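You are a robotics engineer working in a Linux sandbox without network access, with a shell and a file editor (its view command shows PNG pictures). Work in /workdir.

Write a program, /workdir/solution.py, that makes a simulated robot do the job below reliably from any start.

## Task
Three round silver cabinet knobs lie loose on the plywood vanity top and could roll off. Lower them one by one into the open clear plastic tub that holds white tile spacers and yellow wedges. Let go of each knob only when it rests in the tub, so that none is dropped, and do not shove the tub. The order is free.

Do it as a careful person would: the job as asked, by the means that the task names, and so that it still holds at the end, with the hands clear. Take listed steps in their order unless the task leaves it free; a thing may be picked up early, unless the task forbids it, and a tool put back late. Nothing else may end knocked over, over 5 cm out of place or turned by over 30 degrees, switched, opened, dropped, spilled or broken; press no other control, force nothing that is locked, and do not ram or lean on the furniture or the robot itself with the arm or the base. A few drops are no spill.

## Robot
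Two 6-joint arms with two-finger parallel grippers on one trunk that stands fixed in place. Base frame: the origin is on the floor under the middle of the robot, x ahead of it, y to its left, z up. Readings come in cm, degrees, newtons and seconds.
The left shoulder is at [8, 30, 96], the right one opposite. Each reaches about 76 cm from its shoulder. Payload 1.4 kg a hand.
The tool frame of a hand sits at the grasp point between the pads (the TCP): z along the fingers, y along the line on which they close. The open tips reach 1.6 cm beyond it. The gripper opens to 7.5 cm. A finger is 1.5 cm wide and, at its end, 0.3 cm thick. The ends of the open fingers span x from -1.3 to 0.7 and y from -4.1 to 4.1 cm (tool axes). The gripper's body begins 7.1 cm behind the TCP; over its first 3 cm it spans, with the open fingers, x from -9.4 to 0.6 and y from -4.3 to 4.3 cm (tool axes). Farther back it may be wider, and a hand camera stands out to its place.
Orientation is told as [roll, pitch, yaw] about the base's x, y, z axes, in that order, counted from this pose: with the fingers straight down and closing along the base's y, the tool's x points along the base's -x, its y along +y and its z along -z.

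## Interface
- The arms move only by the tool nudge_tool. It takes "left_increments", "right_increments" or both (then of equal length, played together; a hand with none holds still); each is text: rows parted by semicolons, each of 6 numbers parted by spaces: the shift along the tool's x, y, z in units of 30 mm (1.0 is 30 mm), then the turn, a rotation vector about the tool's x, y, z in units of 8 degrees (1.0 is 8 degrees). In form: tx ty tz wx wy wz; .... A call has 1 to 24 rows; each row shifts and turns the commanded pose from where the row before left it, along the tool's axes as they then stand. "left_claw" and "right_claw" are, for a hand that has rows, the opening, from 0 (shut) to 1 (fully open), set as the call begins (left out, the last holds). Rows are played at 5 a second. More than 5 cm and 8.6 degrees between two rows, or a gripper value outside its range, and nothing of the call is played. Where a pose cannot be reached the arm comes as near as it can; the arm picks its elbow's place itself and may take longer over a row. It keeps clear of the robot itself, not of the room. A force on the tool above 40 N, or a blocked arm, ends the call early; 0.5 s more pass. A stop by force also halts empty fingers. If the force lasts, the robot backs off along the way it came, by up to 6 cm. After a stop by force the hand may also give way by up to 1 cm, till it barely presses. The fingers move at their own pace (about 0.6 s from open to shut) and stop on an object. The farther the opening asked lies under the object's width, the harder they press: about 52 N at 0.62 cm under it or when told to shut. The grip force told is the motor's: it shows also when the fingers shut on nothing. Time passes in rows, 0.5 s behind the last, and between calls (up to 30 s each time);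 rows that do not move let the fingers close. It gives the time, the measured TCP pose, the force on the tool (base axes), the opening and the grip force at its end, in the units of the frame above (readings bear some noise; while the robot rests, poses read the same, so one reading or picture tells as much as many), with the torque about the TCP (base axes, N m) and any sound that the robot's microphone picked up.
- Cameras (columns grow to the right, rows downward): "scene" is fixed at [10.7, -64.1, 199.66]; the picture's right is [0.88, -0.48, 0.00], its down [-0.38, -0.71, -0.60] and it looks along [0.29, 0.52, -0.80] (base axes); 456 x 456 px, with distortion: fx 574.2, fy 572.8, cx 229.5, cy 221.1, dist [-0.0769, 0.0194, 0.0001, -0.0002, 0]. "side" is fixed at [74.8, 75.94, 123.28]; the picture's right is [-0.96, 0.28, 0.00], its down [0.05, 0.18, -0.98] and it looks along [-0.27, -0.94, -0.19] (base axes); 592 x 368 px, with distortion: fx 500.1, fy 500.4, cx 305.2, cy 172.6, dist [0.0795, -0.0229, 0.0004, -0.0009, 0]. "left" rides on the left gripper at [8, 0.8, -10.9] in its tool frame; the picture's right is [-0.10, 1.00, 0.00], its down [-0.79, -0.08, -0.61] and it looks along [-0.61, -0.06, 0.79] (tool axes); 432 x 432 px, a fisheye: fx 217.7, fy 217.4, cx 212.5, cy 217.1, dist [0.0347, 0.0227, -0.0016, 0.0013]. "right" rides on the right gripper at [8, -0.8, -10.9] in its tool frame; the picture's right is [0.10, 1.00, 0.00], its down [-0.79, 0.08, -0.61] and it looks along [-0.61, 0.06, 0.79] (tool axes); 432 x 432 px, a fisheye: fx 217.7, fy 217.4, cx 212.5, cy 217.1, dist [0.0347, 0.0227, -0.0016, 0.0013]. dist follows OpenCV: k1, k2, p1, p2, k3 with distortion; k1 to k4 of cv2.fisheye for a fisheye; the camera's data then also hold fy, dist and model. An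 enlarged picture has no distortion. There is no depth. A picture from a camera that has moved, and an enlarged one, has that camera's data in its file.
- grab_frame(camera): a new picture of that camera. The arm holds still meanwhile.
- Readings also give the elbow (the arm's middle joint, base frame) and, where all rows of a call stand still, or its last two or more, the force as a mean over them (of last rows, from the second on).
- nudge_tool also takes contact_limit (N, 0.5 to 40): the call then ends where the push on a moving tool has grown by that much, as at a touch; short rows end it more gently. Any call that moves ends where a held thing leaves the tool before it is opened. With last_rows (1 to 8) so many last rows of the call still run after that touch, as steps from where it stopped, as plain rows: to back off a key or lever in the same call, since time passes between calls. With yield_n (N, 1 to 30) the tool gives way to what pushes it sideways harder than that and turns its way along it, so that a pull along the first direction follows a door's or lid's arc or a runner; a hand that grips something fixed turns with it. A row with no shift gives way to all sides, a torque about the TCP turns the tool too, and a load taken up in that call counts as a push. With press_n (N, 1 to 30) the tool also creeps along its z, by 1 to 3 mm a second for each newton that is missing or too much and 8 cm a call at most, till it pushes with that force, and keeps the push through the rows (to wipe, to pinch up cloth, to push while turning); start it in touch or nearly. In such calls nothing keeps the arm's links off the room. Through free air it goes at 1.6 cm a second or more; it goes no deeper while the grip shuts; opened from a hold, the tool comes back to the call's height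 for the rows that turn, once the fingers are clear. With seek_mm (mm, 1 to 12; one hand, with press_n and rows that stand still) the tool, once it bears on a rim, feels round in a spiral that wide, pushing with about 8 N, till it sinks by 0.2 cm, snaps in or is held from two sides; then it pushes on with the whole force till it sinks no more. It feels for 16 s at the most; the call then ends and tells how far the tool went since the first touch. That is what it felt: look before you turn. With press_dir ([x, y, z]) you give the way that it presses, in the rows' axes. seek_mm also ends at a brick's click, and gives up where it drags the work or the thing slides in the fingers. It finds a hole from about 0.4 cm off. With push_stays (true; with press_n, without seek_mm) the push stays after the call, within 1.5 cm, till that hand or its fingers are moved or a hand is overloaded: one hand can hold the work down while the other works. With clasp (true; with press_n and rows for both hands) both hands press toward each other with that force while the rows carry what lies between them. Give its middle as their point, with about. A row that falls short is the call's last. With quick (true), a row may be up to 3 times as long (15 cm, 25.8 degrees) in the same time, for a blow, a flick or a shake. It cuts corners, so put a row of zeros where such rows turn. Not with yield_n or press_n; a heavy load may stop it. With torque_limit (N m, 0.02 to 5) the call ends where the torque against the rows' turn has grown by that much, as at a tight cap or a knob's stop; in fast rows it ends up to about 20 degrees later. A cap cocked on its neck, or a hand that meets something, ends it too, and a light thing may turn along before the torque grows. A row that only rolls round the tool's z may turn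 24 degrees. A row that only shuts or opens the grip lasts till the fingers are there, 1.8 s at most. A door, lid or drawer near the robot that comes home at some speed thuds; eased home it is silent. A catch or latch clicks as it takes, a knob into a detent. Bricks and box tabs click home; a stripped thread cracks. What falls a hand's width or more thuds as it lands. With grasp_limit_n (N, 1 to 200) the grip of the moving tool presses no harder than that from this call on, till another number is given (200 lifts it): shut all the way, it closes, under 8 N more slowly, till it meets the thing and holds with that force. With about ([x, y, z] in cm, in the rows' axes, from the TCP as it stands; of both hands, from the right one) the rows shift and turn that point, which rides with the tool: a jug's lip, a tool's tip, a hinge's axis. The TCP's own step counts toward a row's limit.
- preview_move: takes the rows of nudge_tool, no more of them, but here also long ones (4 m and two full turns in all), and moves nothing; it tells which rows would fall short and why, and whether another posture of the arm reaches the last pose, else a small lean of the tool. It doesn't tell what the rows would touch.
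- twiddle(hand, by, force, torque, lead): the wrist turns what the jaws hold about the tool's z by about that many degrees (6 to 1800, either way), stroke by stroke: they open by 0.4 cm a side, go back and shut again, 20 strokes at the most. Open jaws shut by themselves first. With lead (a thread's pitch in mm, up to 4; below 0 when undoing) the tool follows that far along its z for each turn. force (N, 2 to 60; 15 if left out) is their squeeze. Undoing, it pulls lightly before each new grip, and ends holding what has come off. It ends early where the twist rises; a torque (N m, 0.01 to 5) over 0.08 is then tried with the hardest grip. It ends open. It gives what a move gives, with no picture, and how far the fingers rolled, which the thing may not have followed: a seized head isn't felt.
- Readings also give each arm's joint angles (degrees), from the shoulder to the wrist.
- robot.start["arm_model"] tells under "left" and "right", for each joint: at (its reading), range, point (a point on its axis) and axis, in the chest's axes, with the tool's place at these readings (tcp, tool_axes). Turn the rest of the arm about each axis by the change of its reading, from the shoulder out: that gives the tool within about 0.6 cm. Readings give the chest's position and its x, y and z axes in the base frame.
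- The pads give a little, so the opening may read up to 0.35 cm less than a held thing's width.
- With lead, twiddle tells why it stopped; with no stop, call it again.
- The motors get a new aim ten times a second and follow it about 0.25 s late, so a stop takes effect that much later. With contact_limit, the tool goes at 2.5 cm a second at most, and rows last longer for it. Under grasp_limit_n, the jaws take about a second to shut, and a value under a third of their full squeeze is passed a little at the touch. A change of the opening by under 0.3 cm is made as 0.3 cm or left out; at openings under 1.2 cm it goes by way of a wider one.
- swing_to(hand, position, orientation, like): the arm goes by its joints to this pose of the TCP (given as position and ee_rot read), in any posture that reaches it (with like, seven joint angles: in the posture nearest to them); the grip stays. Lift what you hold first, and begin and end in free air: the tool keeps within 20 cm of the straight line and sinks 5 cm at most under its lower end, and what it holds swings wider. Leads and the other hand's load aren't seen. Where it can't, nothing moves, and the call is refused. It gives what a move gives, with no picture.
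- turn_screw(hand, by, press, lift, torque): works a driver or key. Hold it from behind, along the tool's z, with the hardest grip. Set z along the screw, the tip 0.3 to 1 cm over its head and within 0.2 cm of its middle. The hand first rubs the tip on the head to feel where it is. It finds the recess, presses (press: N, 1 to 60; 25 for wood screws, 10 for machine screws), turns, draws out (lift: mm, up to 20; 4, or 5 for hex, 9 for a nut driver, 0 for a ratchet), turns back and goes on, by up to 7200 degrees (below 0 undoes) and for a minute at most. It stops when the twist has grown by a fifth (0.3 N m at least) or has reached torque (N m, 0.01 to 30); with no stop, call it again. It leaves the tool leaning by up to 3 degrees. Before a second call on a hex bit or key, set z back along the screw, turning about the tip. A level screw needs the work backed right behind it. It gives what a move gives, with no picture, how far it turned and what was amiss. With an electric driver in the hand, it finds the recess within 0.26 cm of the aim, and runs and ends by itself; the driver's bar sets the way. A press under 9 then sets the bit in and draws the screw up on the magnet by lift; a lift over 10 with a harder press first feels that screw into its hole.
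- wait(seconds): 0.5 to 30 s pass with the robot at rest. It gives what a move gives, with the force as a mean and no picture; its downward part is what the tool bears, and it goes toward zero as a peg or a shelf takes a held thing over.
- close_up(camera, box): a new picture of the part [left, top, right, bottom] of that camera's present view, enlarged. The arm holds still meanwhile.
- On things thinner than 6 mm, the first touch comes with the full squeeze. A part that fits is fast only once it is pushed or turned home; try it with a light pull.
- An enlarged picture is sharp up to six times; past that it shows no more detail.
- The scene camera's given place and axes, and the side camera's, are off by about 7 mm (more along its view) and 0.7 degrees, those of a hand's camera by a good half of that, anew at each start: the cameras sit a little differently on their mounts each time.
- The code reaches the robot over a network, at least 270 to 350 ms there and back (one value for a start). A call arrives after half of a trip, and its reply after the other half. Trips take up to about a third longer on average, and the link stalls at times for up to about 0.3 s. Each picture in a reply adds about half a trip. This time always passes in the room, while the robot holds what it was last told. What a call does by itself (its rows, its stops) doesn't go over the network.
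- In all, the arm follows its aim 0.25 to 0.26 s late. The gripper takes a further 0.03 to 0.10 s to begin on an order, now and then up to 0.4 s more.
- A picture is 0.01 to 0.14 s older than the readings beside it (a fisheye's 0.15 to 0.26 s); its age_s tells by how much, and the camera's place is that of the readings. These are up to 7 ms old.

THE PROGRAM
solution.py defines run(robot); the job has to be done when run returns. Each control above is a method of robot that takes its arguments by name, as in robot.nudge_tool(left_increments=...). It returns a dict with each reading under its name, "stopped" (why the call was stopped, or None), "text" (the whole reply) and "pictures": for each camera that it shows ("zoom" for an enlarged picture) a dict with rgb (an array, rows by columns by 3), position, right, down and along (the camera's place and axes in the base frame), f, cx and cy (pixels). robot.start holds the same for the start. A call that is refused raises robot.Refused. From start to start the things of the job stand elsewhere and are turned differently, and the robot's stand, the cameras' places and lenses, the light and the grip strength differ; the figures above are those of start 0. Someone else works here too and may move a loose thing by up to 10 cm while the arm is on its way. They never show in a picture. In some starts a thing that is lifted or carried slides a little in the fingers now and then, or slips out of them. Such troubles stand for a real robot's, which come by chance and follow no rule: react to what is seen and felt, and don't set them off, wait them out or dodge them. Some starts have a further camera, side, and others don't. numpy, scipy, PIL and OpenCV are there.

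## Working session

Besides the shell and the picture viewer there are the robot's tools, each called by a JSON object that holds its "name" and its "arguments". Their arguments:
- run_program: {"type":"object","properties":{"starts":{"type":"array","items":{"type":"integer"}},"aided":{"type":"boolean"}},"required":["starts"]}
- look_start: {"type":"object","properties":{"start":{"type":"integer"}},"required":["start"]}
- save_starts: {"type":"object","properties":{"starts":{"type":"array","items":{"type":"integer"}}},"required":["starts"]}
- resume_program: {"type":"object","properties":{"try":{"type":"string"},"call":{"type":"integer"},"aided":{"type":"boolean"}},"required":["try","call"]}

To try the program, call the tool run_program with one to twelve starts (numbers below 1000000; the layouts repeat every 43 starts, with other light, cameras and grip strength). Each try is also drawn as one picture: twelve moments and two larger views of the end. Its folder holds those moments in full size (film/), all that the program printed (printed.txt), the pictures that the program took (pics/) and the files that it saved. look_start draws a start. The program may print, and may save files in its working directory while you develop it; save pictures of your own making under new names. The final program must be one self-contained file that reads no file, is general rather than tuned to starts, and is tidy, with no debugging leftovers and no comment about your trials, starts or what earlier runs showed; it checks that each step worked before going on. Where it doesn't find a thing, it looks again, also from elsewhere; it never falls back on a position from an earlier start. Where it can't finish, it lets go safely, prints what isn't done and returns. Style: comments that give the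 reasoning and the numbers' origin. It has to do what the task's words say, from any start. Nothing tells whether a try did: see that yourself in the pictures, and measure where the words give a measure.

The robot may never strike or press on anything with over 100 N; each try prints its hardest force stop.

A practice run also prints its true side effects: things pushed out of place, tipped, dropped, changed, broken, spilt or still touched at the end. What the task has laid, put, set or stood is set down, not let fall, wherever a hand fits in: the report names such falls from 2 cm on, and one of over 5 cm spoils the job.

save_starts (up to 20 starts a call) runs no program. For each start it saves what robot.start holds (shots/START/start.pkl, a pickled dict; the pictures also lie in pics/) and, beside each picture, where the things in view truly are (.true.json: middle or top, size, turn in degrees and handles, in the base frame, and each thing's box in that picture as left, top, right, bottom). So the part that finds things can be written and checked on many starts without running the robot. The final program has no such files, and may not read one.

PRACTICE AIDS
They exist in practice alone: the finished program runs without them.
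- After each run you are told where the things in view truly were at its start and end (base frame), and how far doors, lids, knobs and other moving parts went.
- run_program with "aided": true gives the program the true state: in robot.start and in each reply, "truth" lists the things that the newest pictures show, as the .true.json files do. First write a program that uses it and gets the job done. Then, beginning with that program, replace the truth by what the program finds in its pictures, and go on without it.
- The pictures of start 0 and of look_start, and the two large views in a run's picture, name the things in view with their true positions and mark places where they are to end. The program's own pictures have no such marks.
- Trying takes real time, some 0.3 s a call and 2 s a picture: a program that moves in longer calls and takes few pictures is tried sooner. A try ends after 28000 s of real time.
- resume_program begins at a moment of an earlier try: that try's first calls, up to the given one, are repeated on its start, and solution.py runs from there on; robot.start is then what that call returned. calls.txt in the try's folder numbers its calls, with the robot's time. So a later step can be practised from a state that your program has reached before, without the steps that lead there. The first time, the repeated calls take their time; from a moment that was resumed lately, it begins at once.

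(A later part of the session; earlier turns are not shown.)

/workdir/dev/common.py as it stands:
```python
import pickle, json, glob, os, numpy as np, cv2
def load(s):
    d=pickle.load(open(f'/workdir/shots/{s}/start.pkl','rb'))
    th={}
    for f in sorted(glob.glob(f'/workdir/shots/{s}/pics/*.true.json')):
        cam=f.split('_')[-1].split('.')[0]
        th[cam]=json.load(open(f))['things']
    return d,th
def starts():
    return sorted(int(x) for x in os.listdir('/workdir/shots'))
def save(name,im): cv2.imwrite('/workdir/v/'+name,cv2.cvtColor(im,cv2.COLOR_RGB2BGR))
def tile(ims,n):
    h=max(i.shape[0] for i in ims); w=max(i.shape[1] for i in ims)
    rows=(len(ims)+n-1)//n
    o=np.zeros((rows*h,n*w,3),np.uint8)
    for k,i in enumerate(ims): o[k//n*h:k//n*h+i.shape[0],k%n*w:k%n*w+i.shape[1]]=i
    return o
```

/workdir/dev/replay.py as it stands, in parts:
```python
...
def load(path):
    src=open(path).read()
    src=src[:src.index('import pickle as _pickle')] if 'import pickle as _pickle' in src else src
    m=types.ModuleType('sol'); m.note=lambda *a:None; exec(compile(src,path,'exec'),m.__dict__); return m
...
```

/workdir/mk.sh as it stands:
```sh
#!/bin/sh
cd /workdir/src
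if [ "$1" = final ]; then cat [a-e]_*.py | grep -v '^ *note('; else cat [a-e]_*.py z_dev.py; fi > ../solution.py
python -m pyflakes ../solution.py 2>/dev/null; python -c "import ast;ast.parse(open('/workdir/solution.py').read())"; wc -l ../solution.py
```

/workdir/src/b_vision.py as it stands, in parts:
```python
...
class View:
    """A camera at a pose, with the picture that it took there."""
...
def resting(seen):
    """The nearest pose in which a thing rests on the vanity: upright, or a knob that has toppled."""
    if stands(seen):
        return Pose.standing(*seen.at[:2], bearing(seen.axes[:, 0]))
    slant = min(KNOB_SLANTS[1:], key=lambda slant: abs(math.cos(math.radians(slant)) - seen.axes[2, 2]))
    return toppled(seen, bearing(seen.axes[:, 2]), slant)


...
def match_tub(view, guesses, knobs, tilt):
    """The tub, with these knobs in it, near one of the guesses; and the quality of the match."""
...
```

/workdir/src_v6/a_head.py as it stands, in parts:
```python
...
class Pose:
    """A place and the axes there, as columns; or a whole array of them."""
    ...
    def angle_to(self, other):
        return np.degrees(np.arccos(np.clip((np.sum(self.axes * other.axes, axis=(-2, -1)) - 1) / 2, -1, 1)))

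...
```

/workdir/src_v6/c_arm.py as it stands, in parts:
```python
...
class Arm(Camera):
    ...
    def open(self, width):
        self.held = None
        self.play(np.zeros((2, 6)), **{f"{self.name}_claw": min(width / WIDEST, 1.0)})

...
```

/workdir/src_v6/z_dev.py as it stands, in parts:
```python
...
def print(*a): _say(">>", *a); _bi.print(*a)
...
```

```bash
cd /workdir/dev && cat > tb9.py <<'EOF'
"""new match_tub on the logged hand-camera sights"""
import sys; sys.path.insert(0,'/workdir/dev')
from lib import *
from multiprocessing import Pool
S=pickle.load(open('/workdir/dev/tubset.pkl','rb'))
skip={('027_start8',225),('034_start105',179),('041_start20',152),('041_start20',97)}
def job(i):
    s=S[i]
    if s['held'] is None or np.linalg.norm(np.array(s['trueheld'])-s['held'])>3.3: return None
    if (s['run'],s['n']) in skip or s['run'] in('032_start55','039_start99'): return None
    v=View(s['pic'],Pose(*s['cam'])); tub=Pose(*s['tub'])
    true=s['held']-(np.array(s['trueheld'])-s['true'][0])-[0,0,-0.67]
    slant=1.5+s['doubt']
    p,q=match_tub(v,[tub],[Pose(*k) for k in s['stowed']],slant)
    old=Pose(*s['seen'])
    ok=q>=0.27 and np.linalg.norm(p.at-tub.at)<max(s['doubt'],1.5)+1.2 and p.angle_to(resting(p))<2.5*slant
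    ok0=s['q']>=0.3 and np.linalg.norm(old.at-tub.at)<s['doubt']+0.9 and old.angle_to(resting(old))<2.5*slant
    return i,q,ok,(p.at-true)@tub.axes,s['q'],ok0,(old.at-true)@tub.axes,np.linalg.norm(p.at-tub.at),p.angle_to(resting(p))
if __name__=='__main__':
    with Pool(2) as p: R=[r for r in p.map(job,range(len(S)),8) if r]
    for name,k in (('new',2),('old',5)):
        e=np.array([np.linalg.norm(r[k+1][:2]) for r in R if r[k]]); print(name,len(R),len(e),np.percentile(e,[50,90,99,100]))
    for r in R:
        s=S[r[0]]
        if not r[2] or np.linalg.norm(r[3][:2])>0.9: print(s['run'],s['n'],len(s['stowed']),'q %.2f'%r[1],r[2],r[3],'| old %.2f'%r[4],r[5],r[6],'d %.1f tilt %.1f doubt %.1f'%(r[7],r[8],s['doubt']))
EOF
OMP_NUM_THREADS=1 timeout 550 python tb9.py; OMP_NUM_THREADS=1 timeout 400 python tb6.py
```

```text
new 640 636 [0.29 0.62 1.59 2.67]
old 640 620 [0.28 0.61 1.56 2.88]
026_start19 187 0 q 0.75 True [ 0.72 -0.68 -1.24] | old 0.61 True [ 0.82 -0.29 -1.46] d 0.5 tilt 2.4 doubt 1.5
026_start5 314 2 q 0.37 True [ 0.8  -0.41 -0.16] | old 0.18 False [ 0.25 -0.21 -0.3 ] d 1.0 tilt 1.4 doubt 1.0
027_start2 100 1 q 0.51 True [-1.34 -0.22  0.43] | old 0.41 True [-1.19 -0.31  0.33] d 1.5 tilt 4.7 doubt 1.5
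027_start2 153 2 q 0.42 True [-1.28 -0.63  0.22] | old 0.33 True [-1.43 -0.75  0.34] d 0.8 tilt 5.7 doubt 1.5
028_start12 52 0 q 0.55 True [ 0.68 -0.62 -0.06] | old 0.21 False [0.25 1.74 0.15] d 1.9 tilt 3.1 doubt 3.5
028_start12 165 2 q 0.22 False [0.1  0.12 0.09] | old 0.28 False [ 0.19  0.14 -0.01] d 0.4 tilt 0.6 doubt 0.9
032_start48 276 2 q 0.20 False [ 1.05 -0.15  0.52] | old 0.19 False [ 0.94 -0.12  0.42] d 0.4 tilt 1.2 doubt 1.5
032_start48 281 2 q 0.21 False [-0.56  0.01  0.19] | old 0.20 False [ 0.62 -0.04  0.23] d 1.7 tilt 3.0 doubt 1.5
032_start48 286 2 q 0.15 False [-0.82  0.04 -1.06] | old 0.08 False [-1.45  0.2   0.85] d 2.5 tilt 0.8 doubt 0.0
032_start52 100 1 q 0.50 True [-1.2  -0.12  0.03] | old 0.40 True [-0.79 -0.12 -0.19] d 0.5 tilt 3.8 doubt 1.5
032_start57 187 1 q 0.38 True [ 1.59 -0.62  0.32] | old 0.46 True [ 2.26 -0.67  0.13] d 0.7 tilt 0.6 doubt 0.2
032_start57 191 1 q 0.33 True [ 1.97 -0.56  0.19] | old 0.40 True [ 2.82 -0.56  0.05] d 1.0 tilt 1.1 doubt 0.0
032_start57 193 1 q 0.28 True [ 2.62 -0.51  0.15] | old 0.37 False [ 3.98 -0.61 -0.08] d 0.5 tilt 0.9 doubt 0.0
034_start55 130 1 q 0.49 True [ 0.87 -0.37  0.16] | old 0.61 True [ 0.88 -0.36  0.17] d 0.4 tilt 1.8 doubt 1.5
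034_start55 189 2 q 0.60 True [-0.85  0.52  0.42] | old 0.65 True [-0.84  0.53  0.41] d 1.2 tilt 1.8 doubt 1.5
036_start47 176 2 q 0.45 True [-0.79  1.04 -0.45] | old 0.56 True [-0.79  1.04 -0.45] d 1.4 tilt 2.3 doubt 1.5
037_start56 171 2 q 0.67 True [-1.   -0.54 -0.38] | old 0.72 True [-0.99 -0.54 -0.38] d 1.4 tilt 3.7 doubt 1.5
037_start58 43 0 q 0.75 True [ 1.42 -0.9  -0.25] | old 0.77 True [ 1.42 -0.91 -0.25] d 1.8 tilt 5.8 doubt 1.5
037_start59 212 2 q 0.50 True [-1.7   0.2   0.15] | old 0.58 True [-1.62  0.2   0.13] d 1.1 tilt 4.4 doubt 1.5
039_start101 94 1 q 0.67 True [ 1.55 -1.05 -0.14] | old 0.69 True [ 1.55 -1.05 -0.14] d 2.3 tilt 5.2 doubt 1.5
039_start102 271 2 q 0.44 True [-2.13  0.2   0.36] | old 0.54 True [-2.13  0.2   0.36] d 1.6 tilt 5.6 doubt 1.5
039_start130 207 2 q 0.57 True [ 0.77  0.75 -0.03] | old 0.59 True [ 0.77  0.76 -0.03] d 0.4 tilt 0.7 doubt 0.9
039_start130 212 2 q 0.70 True [ 0.54  0.83 -0.19] | old 0.72 True [ 0.54  0.83 -0.19] d 0.1 tilt 0.7 doubt 0.0
61 326
first q old [0.34 0.4  0.59 0.78] new [0.26 0.43 0.59 0.76]
1 q old [0.16 0.29 0.5  0.7 ] new [0.18 0.28 0.47 0.66]
2 q old [0.15 0.24 0.45 0.7 ] new [0.15 0.26 0.41 0.67]
3 q old [0.15 0.19 0.39 0.68] new [0.14 0.18 0.33 0.66]
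026_start19 292 False 2 [0.23 0.4  0.41 5.27 0.78 4.5 ]
026_start19 345 False 3 [0.2  0.32 0.74 5.9  1.04 4.86]
026_start5 222 False 1 [0.17 0.32 0.96 9.16 0.54 8.62]
026_start5 231 False 1 [0.16 0.35 0.92 9.28 0.64 8.63]
026_start5 341 False 3 [ 0.15  0.23  1.1  13.13  0.61 12.52]
026_start9 338 False 3 [0.3  0.34 0.82 0.28 0.13 0.41]
027_start2 127 False 2 [0.23 0.3  0.67 1.53 1.35 0.18]
027_start2 184 False 3 [0.19 0.17 1.   0.39 2.41 2.02]
027_start3 156 False 2 [0.27 0.22 1.16 0.69 2.85 2.16]
027_start3 210 False 3 [0.22 0.18 0.44 0.43 3.83 3.41]
028_start18 68 False 1 [0.52 0.57 1.29 0.2  0.34 0.14]
028_start18 93 False 1 [0.52 0.56 1.29 0.21 0.34 0.13]
028_start18 118 False 1 [0.54 0.56 1.28 0.18 0.33 0.15]
028_start18 150 False 1 [0.54 0.57 1.28 0.21 0.33 0.12]
028_start18 181 False 1 [0.48 0.41 0.76 0.11 0.72 0.61]
028_start18 248 False 1 [0.47 0.41 0.76 0.11 0.72 0.61]
028_start18 312 False 1 [0.47 0.4  0.76 0.12 0.72 0.6 ]
028_start18 376 False 2 [0.4  0.34 1.21 0.07 0.64 0.57]
028_start18 397 False 2 [0.41 0.35 1.21 0.08 0.64 0.57]
029_start18 3 True 1 [0.47 0.4  0.76 0.08 0.7  0.62]
029_start18 37 False 1 [0.46 0.39 0.76 0.11 0.7  0.59]
029_start18 106 False 2 [0.45 0.35 0.5  0.31 1.06 0.75]
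029_start18 156 False 3 [0.36 0.28 1.03 0.61 1.09 0.48]
030_start18 3 True 1 [0.53 0.56 1.27 0.18 0.33 0.14]
030_start18 63 False 2 [0.47 0.5  1.29 0.16 0.2  0.36]
030_start18 135 False 3 [0.47 0.44 1.24 0.1  0.11 0.21]
031_start18 3 True 1 [0.54 0.56 1.27 0.2  0.33 0.14]
031_start18 67 False 2 [0.46 0.42 1.27 0.03 0.33 0.35]
031_start18 139 False 3 [0.44 0.29 0.44 0.02 0.3  0.28]
032_start43 142 False 2 [ 0.15  0.17  2.3  96.75  0.5  96.25]
032_start43 198 False 3 [ 0.15  0.14  1.61 95.31  1.15 96.45]
032_start48 210 False 2 [0.26 0.36 0.42 5.32 4.27 1.05]
032_start48 248 False 2 [0.27 0.35 0.4  5.32 4.16 1.16]
032_start48 305 False 3 [ 0.23  0.29  0.97 11.42  5.01  6.41]
032_start52 126 False 2 [0.23 0.29 0.37 5.31 5.57 0.27]
032_start52 179 False 3 [0.18 0.3  0.42 0.39 0.05 0.44]
033_start48 3 True 3 [0.34 0.26 1.01 3.27 1.7  1.57]
036_start53 288 False 3 [0.43 0.36 0.48 0.02 0.91 0.89]
037_start58 137 False 2 [0.39 0.28 1.16 0.51 1.27 0.76]
039_start102 191 False 1 [0.33 0.18 1.03 1.39 1.57 0.18]
039_start102 248 False 2 [0.3  0.15 1.02 0.3  0.5  0.19]
039_start130 70 False 1 [0.27 0.26 0.3  2.64 0.04 2.61]
```

```bash
cd /workdir && ./mk.sh && cp -r src src_v7
```

```text
1744 ../solution.py
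```

{"name": "run_program", "arguments": {"starts": [68,65,63,111,64,66], "aided": true}}

```text
start 68: the program ran to its end; ended at 287 s after 177 calls; force stops 0; side effects: none; picture: runs/049_start68/film.png
truly, at the start (base frame, cm): cabinet knob middle [56.0, 26.3, 90.8], turned -86.0 degrees; clear plastic tub middle [59.3, 0.3, 93.5], turned -170.0 degrees; cabinet knob middle [46.5, 6.1, 90.8], turned 119.0 degrees; cabinet knob middle [53.6, 20.0, 90.8], turned 10.0 degrees; construction screw middle [45.9, -14.5, 90.4], turned -88.0 degrees; construction screw middle [45.9, -14.5, 91.2], turned 92.0 degrees; construction screw middle [45.9, -14.5, 92.0], turned -88.0 degrees; construction screw middle [45.9, -14.5, 92.8], turned 91.0 degrees; construction screw middle [47.0, -15.1, 90.4], turned 92.0 degrees; construction screw middle [47.0, -15.1, 91.2], turned -88.0 degrees; construction screw middle [45.9, -14.5, 93.6], turned -88.0 degrees; construction screw middle [47.0, -15.1, 92.0], turned 92.0 degrees; construction screw middle [47.0, -15.1, 92.8], turned -88.0 degrees; construction screw middle [47.0, -15.1, 93.6], turned 91.0 degrees; bit holder middle [48.6, -16.5, 94.7], turned -88.0 degrees; construction screw middle [48.0, -14.4, 90.4], turned -89.0 degrees
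truly, at the end (base frame, cm): cabinet knob middle [62.5, -1.3, 93.9], turned -82.0 degrees; clear plastic tub middle [59.3, 0.3, 93.5], turned -170.0 degrees; cabinet knob middle [59.6, 0.2, 93.5], turned 124.0 degrees; cabinet knob middle [62.2, 4.8, 93.5], turned 38.0 degrees; bit holder middle [48.6, -16.5, 94.7], turned -88.0 degrees; construction screw middle [45.9, -14.5, 93.6], turned -88.0 degrees; construction screw middle [47.0, -15.1, 93.6], turned 91.0 degrees
truly, parts that move: left chest top drawer slides from 0 (shut) to 412 (open) mm: 0 at the start, 0 to 0 on the way, 0 at the end; screw box lid turns from 0 (shut) to 168 (open) degrees: -0 at the start, -0 to -0 on the way, -0 at the end
3 of 3 knobs were set down in the tub.

start 65: the program ran to its end; ended at 399 s after 266 calls; force stops 0; side effects: deck spacer tipped; deck spacer tipped; deck spacer tipped; wedge tipped; wedge tipped; picture: runs/049_start65/film.png
truly, at the start (base frame, cm): cabinet knob middle [60.3, 19.9, 90.8], turned 38.0 degrees; clear plastic tub middle [63.8, 1.7, 93.5], turned 107.0 degrees; cabinet knob middle [61.0, -12.1, 90.8], turned 22.0 degrees; cabinet knob middle [46.8, -6.1, 90.8], turned -173.0 degrees; construction screw middle [53.0, -24.4, 93.6], turned -89.0 degrees; bit holder middle [53.6, -26.5, 94.7], turned -88.0 degrees; screw box middle [53.5, -24.7, 98.0], turned -88.0 degrees; construction screw middle [55.0, -24.3, 90.4], turned -88.0 degrees; construction screw middle [55.0, -24.3, 93.6], turned -88.0 degrees; construction screw middle [56.1, -24.9, 91.2], turned -88.0 degrees; screw box lid middle [53.5, -24.7, 107.3], turned to -0.0 degrees (shut 0.0, open 168.0); tile spacer middle [57.9, 4.6, 90.7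], turned 85.0 degrees; tile spacer middle [57.9, 4.5, 90.2], turned 125.0 degrees; tile spacer middle [57.9, 4.5, 91.2], turned 119.0 degrees; tile spacer middle [61.0, 5.4, 90.2], turned 123.0 degrees; tile spacer middle [60.9, 5.4, 90.7], turned 130.0 degrees
truly, at the end (base frame, cm): cabinet knob middle [67.2, -0.1, 91.5], turned -3.0 degrees; clear plastic tub middle [63.8, 1.7, 93.5], turned 107.0 degrees; cabinet knob middle [65.9, 3.6, 91.7], turned 58.0 degrees; cabinet knob middle [62.5, 4.4, 92.7], turned -81.0 degrees; construction screw middle [50.9, -24.5, 93.6], turned -88.0 degrees; construction screw middle [50.9, -24.5, 92.8], turned 91.0 degrees; construction screw middle [50.9, -24.5, 92.0], turned -88.0 degrees; construction screw middle [50.9, -24.5, 91.2], turned 92.0 degrees; construction screw middle [50.9, -24.5, 90.4], turned -88.0 degrees; construction screw middle [52.0, -25.1, 92.8], turned -88.0 degrees; construction screw middle [52.0, -25.1, 92.0], turned 92.0 degrees; construction screw middle [52.0, -25.1, 91.2], turned -88.0 degrees; bit holder middle [53.6, -26.5, 94.7], turned -88.0 degrees; construction screw middle [52.0, -25.1, 90.4], turned 92.0 degrees; construction screw middle [53.0, -24.4, 93.6], turned -89.0 degrees; construction screw middle [53.0, -24.4, 92.8], turned 92.0 degrees
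truly, parts that move: screw box lid turns from 0 (shut) to 168 (open) degrees: -0 at the start, -0 to -0 on the way, -0 at the end; right chest top drawer slides from 0 (shut) to 412 (open) mm: 0 at the start, 0 to 0 on the way, 0 at the end
Setback: the knob did not come to rest on the wedges.
Setback: the knob did not come to rest on the wedges.
3 of 3 knobs were set down in the tub.

start 63: the program ran to its end; ended at 270 s after 169 calls; force stops 0; side effects: none; picture: runs/049_start63/film.png
truly, at the start (base frame, cm): cabinet knob middle [55.7, 21.9, 90.8], turned 16.0 degrees; clear plastic tub middle [61.3, 6.7, 93.5], turned 20.0 degrees; cabinet knob middle [48.2, 6.7, 90.8], turned -96.0 degrees; cabinet knob middle [41.9, 13.8, 90.8], turned 108.0 degrees; construction screw middle [45.9, -14.5, 90.4], turned -88.0 degrees; construction screw middle [45.9, -14.5, 91.2], turned 92.0 degrees; construction screw middle [45.9, -14.5, 92.0], turned -88.0 degrees; construction screw middle [45.9, -14.5, 92.8], turned 91.0 degrees; construction screw middle [47.0, -15.1, 90.4], turned 92.0 degrees; construction screw middle [47.0, -15.1, 91.2], turned -88.0 degrees; construction screw middle [45.9, -14.5, 93.6], turned -88.0 degrees; construction screw middle [47.0, -15.1, 92.0], turned 92.0 degrees; construction screw middle [47.0, -15.1, 92.8], turned -88.0 degrees; construction screw middle [47.0, -15.1, 93.6], turned 91.0 degrees; bit holder middle [48.6, -16.5, 94.7], turned -88.0 degrees; construction screw middle [48.0, -14.4, 90.4], turned -89.0 degrees
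truly, at the end (base frame, cm): cabinet knob middle [61.0, 8.3, 93.6], turned 41.0 degrees; clear plastic tub middle [61.3, 6.7, 93.5], turned 20.0 degrees; cabinet knob middle [62.1, 4.4, 93.6], turned -148.0 degrees; cabinet knob middle [64.4, 7.9, 93.9], turned 139.0 degrees
3 of 3 knobs were set down in the tub.

start 111: the program ran to its end; ended at 406 s after 262 calls; force stops 0; side effects: none; picture: runs/049_start111/film.png
truly, at the start (base frame, cm): cabinet knob middle [56.0, 26.3, 90.8], turned -86.0 degrees; clear plastic tub middle [59.3, 0.3, 93.5], turned -170.0 degrees; cabinet knob middle [46.5, 6.1, 90.8], turned 119.0 degrees; cabinet knob middle [53.6, 20.0, 90.8], turned 10.0 degrees; construction screw middle [45.9, -14.5, 90.4], turned -88.0 degrees; construction screw middle [45.9, -14.5, 91.2], turned 92.0 degrees; construction screw middle [45.9, -14.5, 92.0], turned -88.0 degrees; construction screw middle [45.9, -14.5, 92.8], turned 91.0 degrees; construction screw middle [47.0, -15.1, 90.4], turned 92.0 degrees; construction screw middle [47.0, -15.1, 91.2], turned -88.0 degrees; construction screw middle [45.9, -14.5, 93.6], turned -88.0 degrees; construction screw middle [47.0, -15.1, 92.0], turned 92.0 degrees; construction screw middle [47.0, -15.1, 92.8], turned -88.0 degrees; construction screw middle [47.0, -15.1, 93.6], turned 91.0 degrees; bit holder middle [48.6, -16.5, 94.7], turned -88.0 degrees; construction screw middle [48.0, -14.4, 90.4], turned -89.0 degrees
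truly, at the end (base frame, cm): cabinet knob middle [63.0, -1.9, 93.9], turned -99.0 degrees; clear plastic tub middle [59.3, 0.3, 93.5], turned -170.0 degrees; cabinet knob middle [60.1, 0.5, 93.5], turned 129.0 degrees; cabinet knob middle [63.6, 3.1, 93.0], turned -32.0 degrees
truly, parts that move: left chest top drawer slides from 0 (shut) to 412 (open) mm: 0 at the start, 0 to 0 on the way, 0 at the end; screw box lid turns from 0 (shut) to 168 (open) degrees: -0 at the start, -0 to -0 on the way, -0 at the end
Setback: the knob is not where it was.
3 of 3 knobs were set down in the tub.

start 64: the program ran to its end; ended at 289 s after 173 calls; force stops 0; side effects: none; picture: runs/049_start64/film.png
truly, at the start (base frame, cm): cabinet knob middle [39.7, 31.4, 90.8], turned 11.0 degrees; clear plastic tub middle [57.3, 2.8, 93.5], turned 7.0 degrees; cabinet knob middle [42.5, -0.8, 90.8], turned -125.0 degrees; cabinet knob middle [45.1, 8.0, 90.8], turned 36.0 degrees; construction screw middle [40.9, -19.5, 90.4], turned -88.0 degrees; construction screw middle [40.9, -19.5, 91.2], turned 92.0 degrees; construction screw middle [42.0, -20.1, 90.4], turned 92.0 degrees; construction screw middle [40.9, -19.5, 92.0], turned -88.0 degrees; construction screw middle [42.0, -20.1, 91.2], turned -88.0 degrees; construction screw middle [42.0, -20.1, 92.0], turned 92.0 degrees; construction screw middle [40.9, -19.5, 92.8], turned 91.0 degrees; construction screw middle [42.0, -20.1, 92.8], turned -88.0 degrees; construction screw middle [40.9, -19.5, 93.6], turned -88.0 degrees; construction screw middle [42.0, -20.1, 93.6], turned 91.0 degrees; bit holder middle [43.6, -21.5, 94.7], turned -88.0 degrees; construction screw middle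 [44.0, -20.0, 90.4], turned 92.0 degrees
truly, at the end (base frame, cm): cabinet knob middle [60.7, 3.2, 93.9], turned 1.0 degrees; clear plastic tub middle [57.3, 2.8, 93.5], turned 7.0 degrees; cabinet knob middle [58.7, -0.1, 93.7], turned -117.0 degrees; cabinet knob middle [57.4, 5.3, 93.5], turned 73.0 degrees; bit holder middle [43.6, -21.5, 94.7], turned -88.0 degrees; construction screw middle [40.9, -19.5, 93.6], turned -88.0 degrees; construction screw middle [40.9, -19.5, 92.8], turned 91.0 degrees; construction screw middle [42.0, -20.1, 93.6], turned 91.0 degrees; construction screw middle [40.9, -19.5, 92.0], turned -88.0 degrees; construction screw middle [40.9, -19.5, 91.2], turned 92.0 degrees; construction screw middle [40.9, -19.5, 90.4], turned -88.0 degrees; screw box middle [43.5, -19.7, 98.0], turned -88.0 degrees; construction screw middle [43.0, -19.4, 93.6], turned -89.0 degrees; construction screw middle [44.0, -20.0, 93.6], turned 92.0 degrees; screw box lid middle [43.5, -19.7, 107.3], turned to -0.0 degrees (shut 0.0, open 168.0); construction screw middle [45.0, -19.3, 93.6], turned -88.0 degrees
truly, parts that move: left chest top drawer slides from 0 (shut) to 412 (open) mm: 0 at the start, 0 to 0 on the way, 0 at the end; screw box lid turns from 0 (shut) to 168 (open) degrees: -0 at the start, -0 to -0 on the way, -0 at the end
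Setback: the knob may have been moved.
3 of 3 knobs were set down in the tub.

start 66: the program ran to its end; ended at 372 s after 212 calls; force stops 0; side effects: none; picture: runs/049_start66/film.png
truly, at the start (base frame, cm): cabinet knob middle [54.9, 16.5, 90.8], turned -24.0 degrees; clear plastic tub middle [56.3, 0.3, 93.5], turned -99.0 degrees; cabinet knob middle [48.3, -14.7, 90.8], turned -126.0 degrees; cabinet knob middle [38.9, 7.8, 90.8], turned -172.0 degrees; construction screw middle [40.9, -24.5, 90.4], turned -88.0 degrees; construction screw middle [40.9, -24.5, 91.2], turned 92.0 degrees; construction screw middle [40.9, -24.5, 92.0], turned -88.0 degrees; construction screw middle [42.0, -25.1, 90.4], turned 92.0 degrees; construction screw middle [40.9, -24.5, 92.8], turned 91.0 degrees; construction screw middle [42.0, -25.1, 91.2], turned -88.0 degrees; construction screw middle [42.0, -25.1, 92.0], turned 92.0 degrees; construction screw middle [40.9, -24.5, 93.6], turned -88.0 degrees; construction screw middle [42.0, -25.1, 92.8], turned -88.0 degrees; construction screw middle [42.0, -25.1, 93.6], turned 91.0 degrees; bit holder middle [43.6, -26.5, 94.7], turned -88.0 degrees; construction screw middle [43.0, -24.4, 91.2], turned 92.0 degrees
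truly, at the end (base frame, cm): cabinet knob middle [54.6, 0.4, 93.7], turned -22.0 degrees; clear plastic tub middle [56.3, 0.3, 93.5], turned -99.0 degrees; cabinet knob middle [58.4, -0.7, 93.4], turned -74.0 degrees; cabinet knob middle [59.2, 2.7, 93.8], turned -159.0 degrees; construction screw middle [40.9, -24.5, 93.6], turned -88.0 degrees; bit holder middle [43.6, -26.5, 94.7], turned -88.0 degrees; construction screw middle [40.9, -24.5, 92.8], turned 91.0 degrees; construction screw middle [40.9, -24.5, 92.0], turned -88.0 degrees; construction screw middle [42.0, -25.1, 93.6], turned 91.0 degrees; construction screw middle [42.0, -25.1, 92.8], turned -88.0 degrees; construction screw middle [40.9, -24.5, 91.2], turned 92.0 degrees; construction screw middle [42.0, -25.1, 92.0], turned 92.0 degrees; construction screw middle [42.0, -25.1, 91.2], turned -88.0 degrees; construction screw middle [42.0, -25.1, 90.4], turned 92.0 degrees; screw box middle [43.5, -24.7, 98.0], turned -88.0 degrees; construction screw middle [43.0, -24.4, 93.6], turned -89.0 degrees
truly, parts that move: screw box lid turns from 0 (shut) to 168 (open) degrees: -0 at the start, -0 to -0 on the way, -0 at the end
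Setback: the knob may have been moved.
Setback: the knob may have been moved.
3 of 3 knobs were set down in the tub.
```

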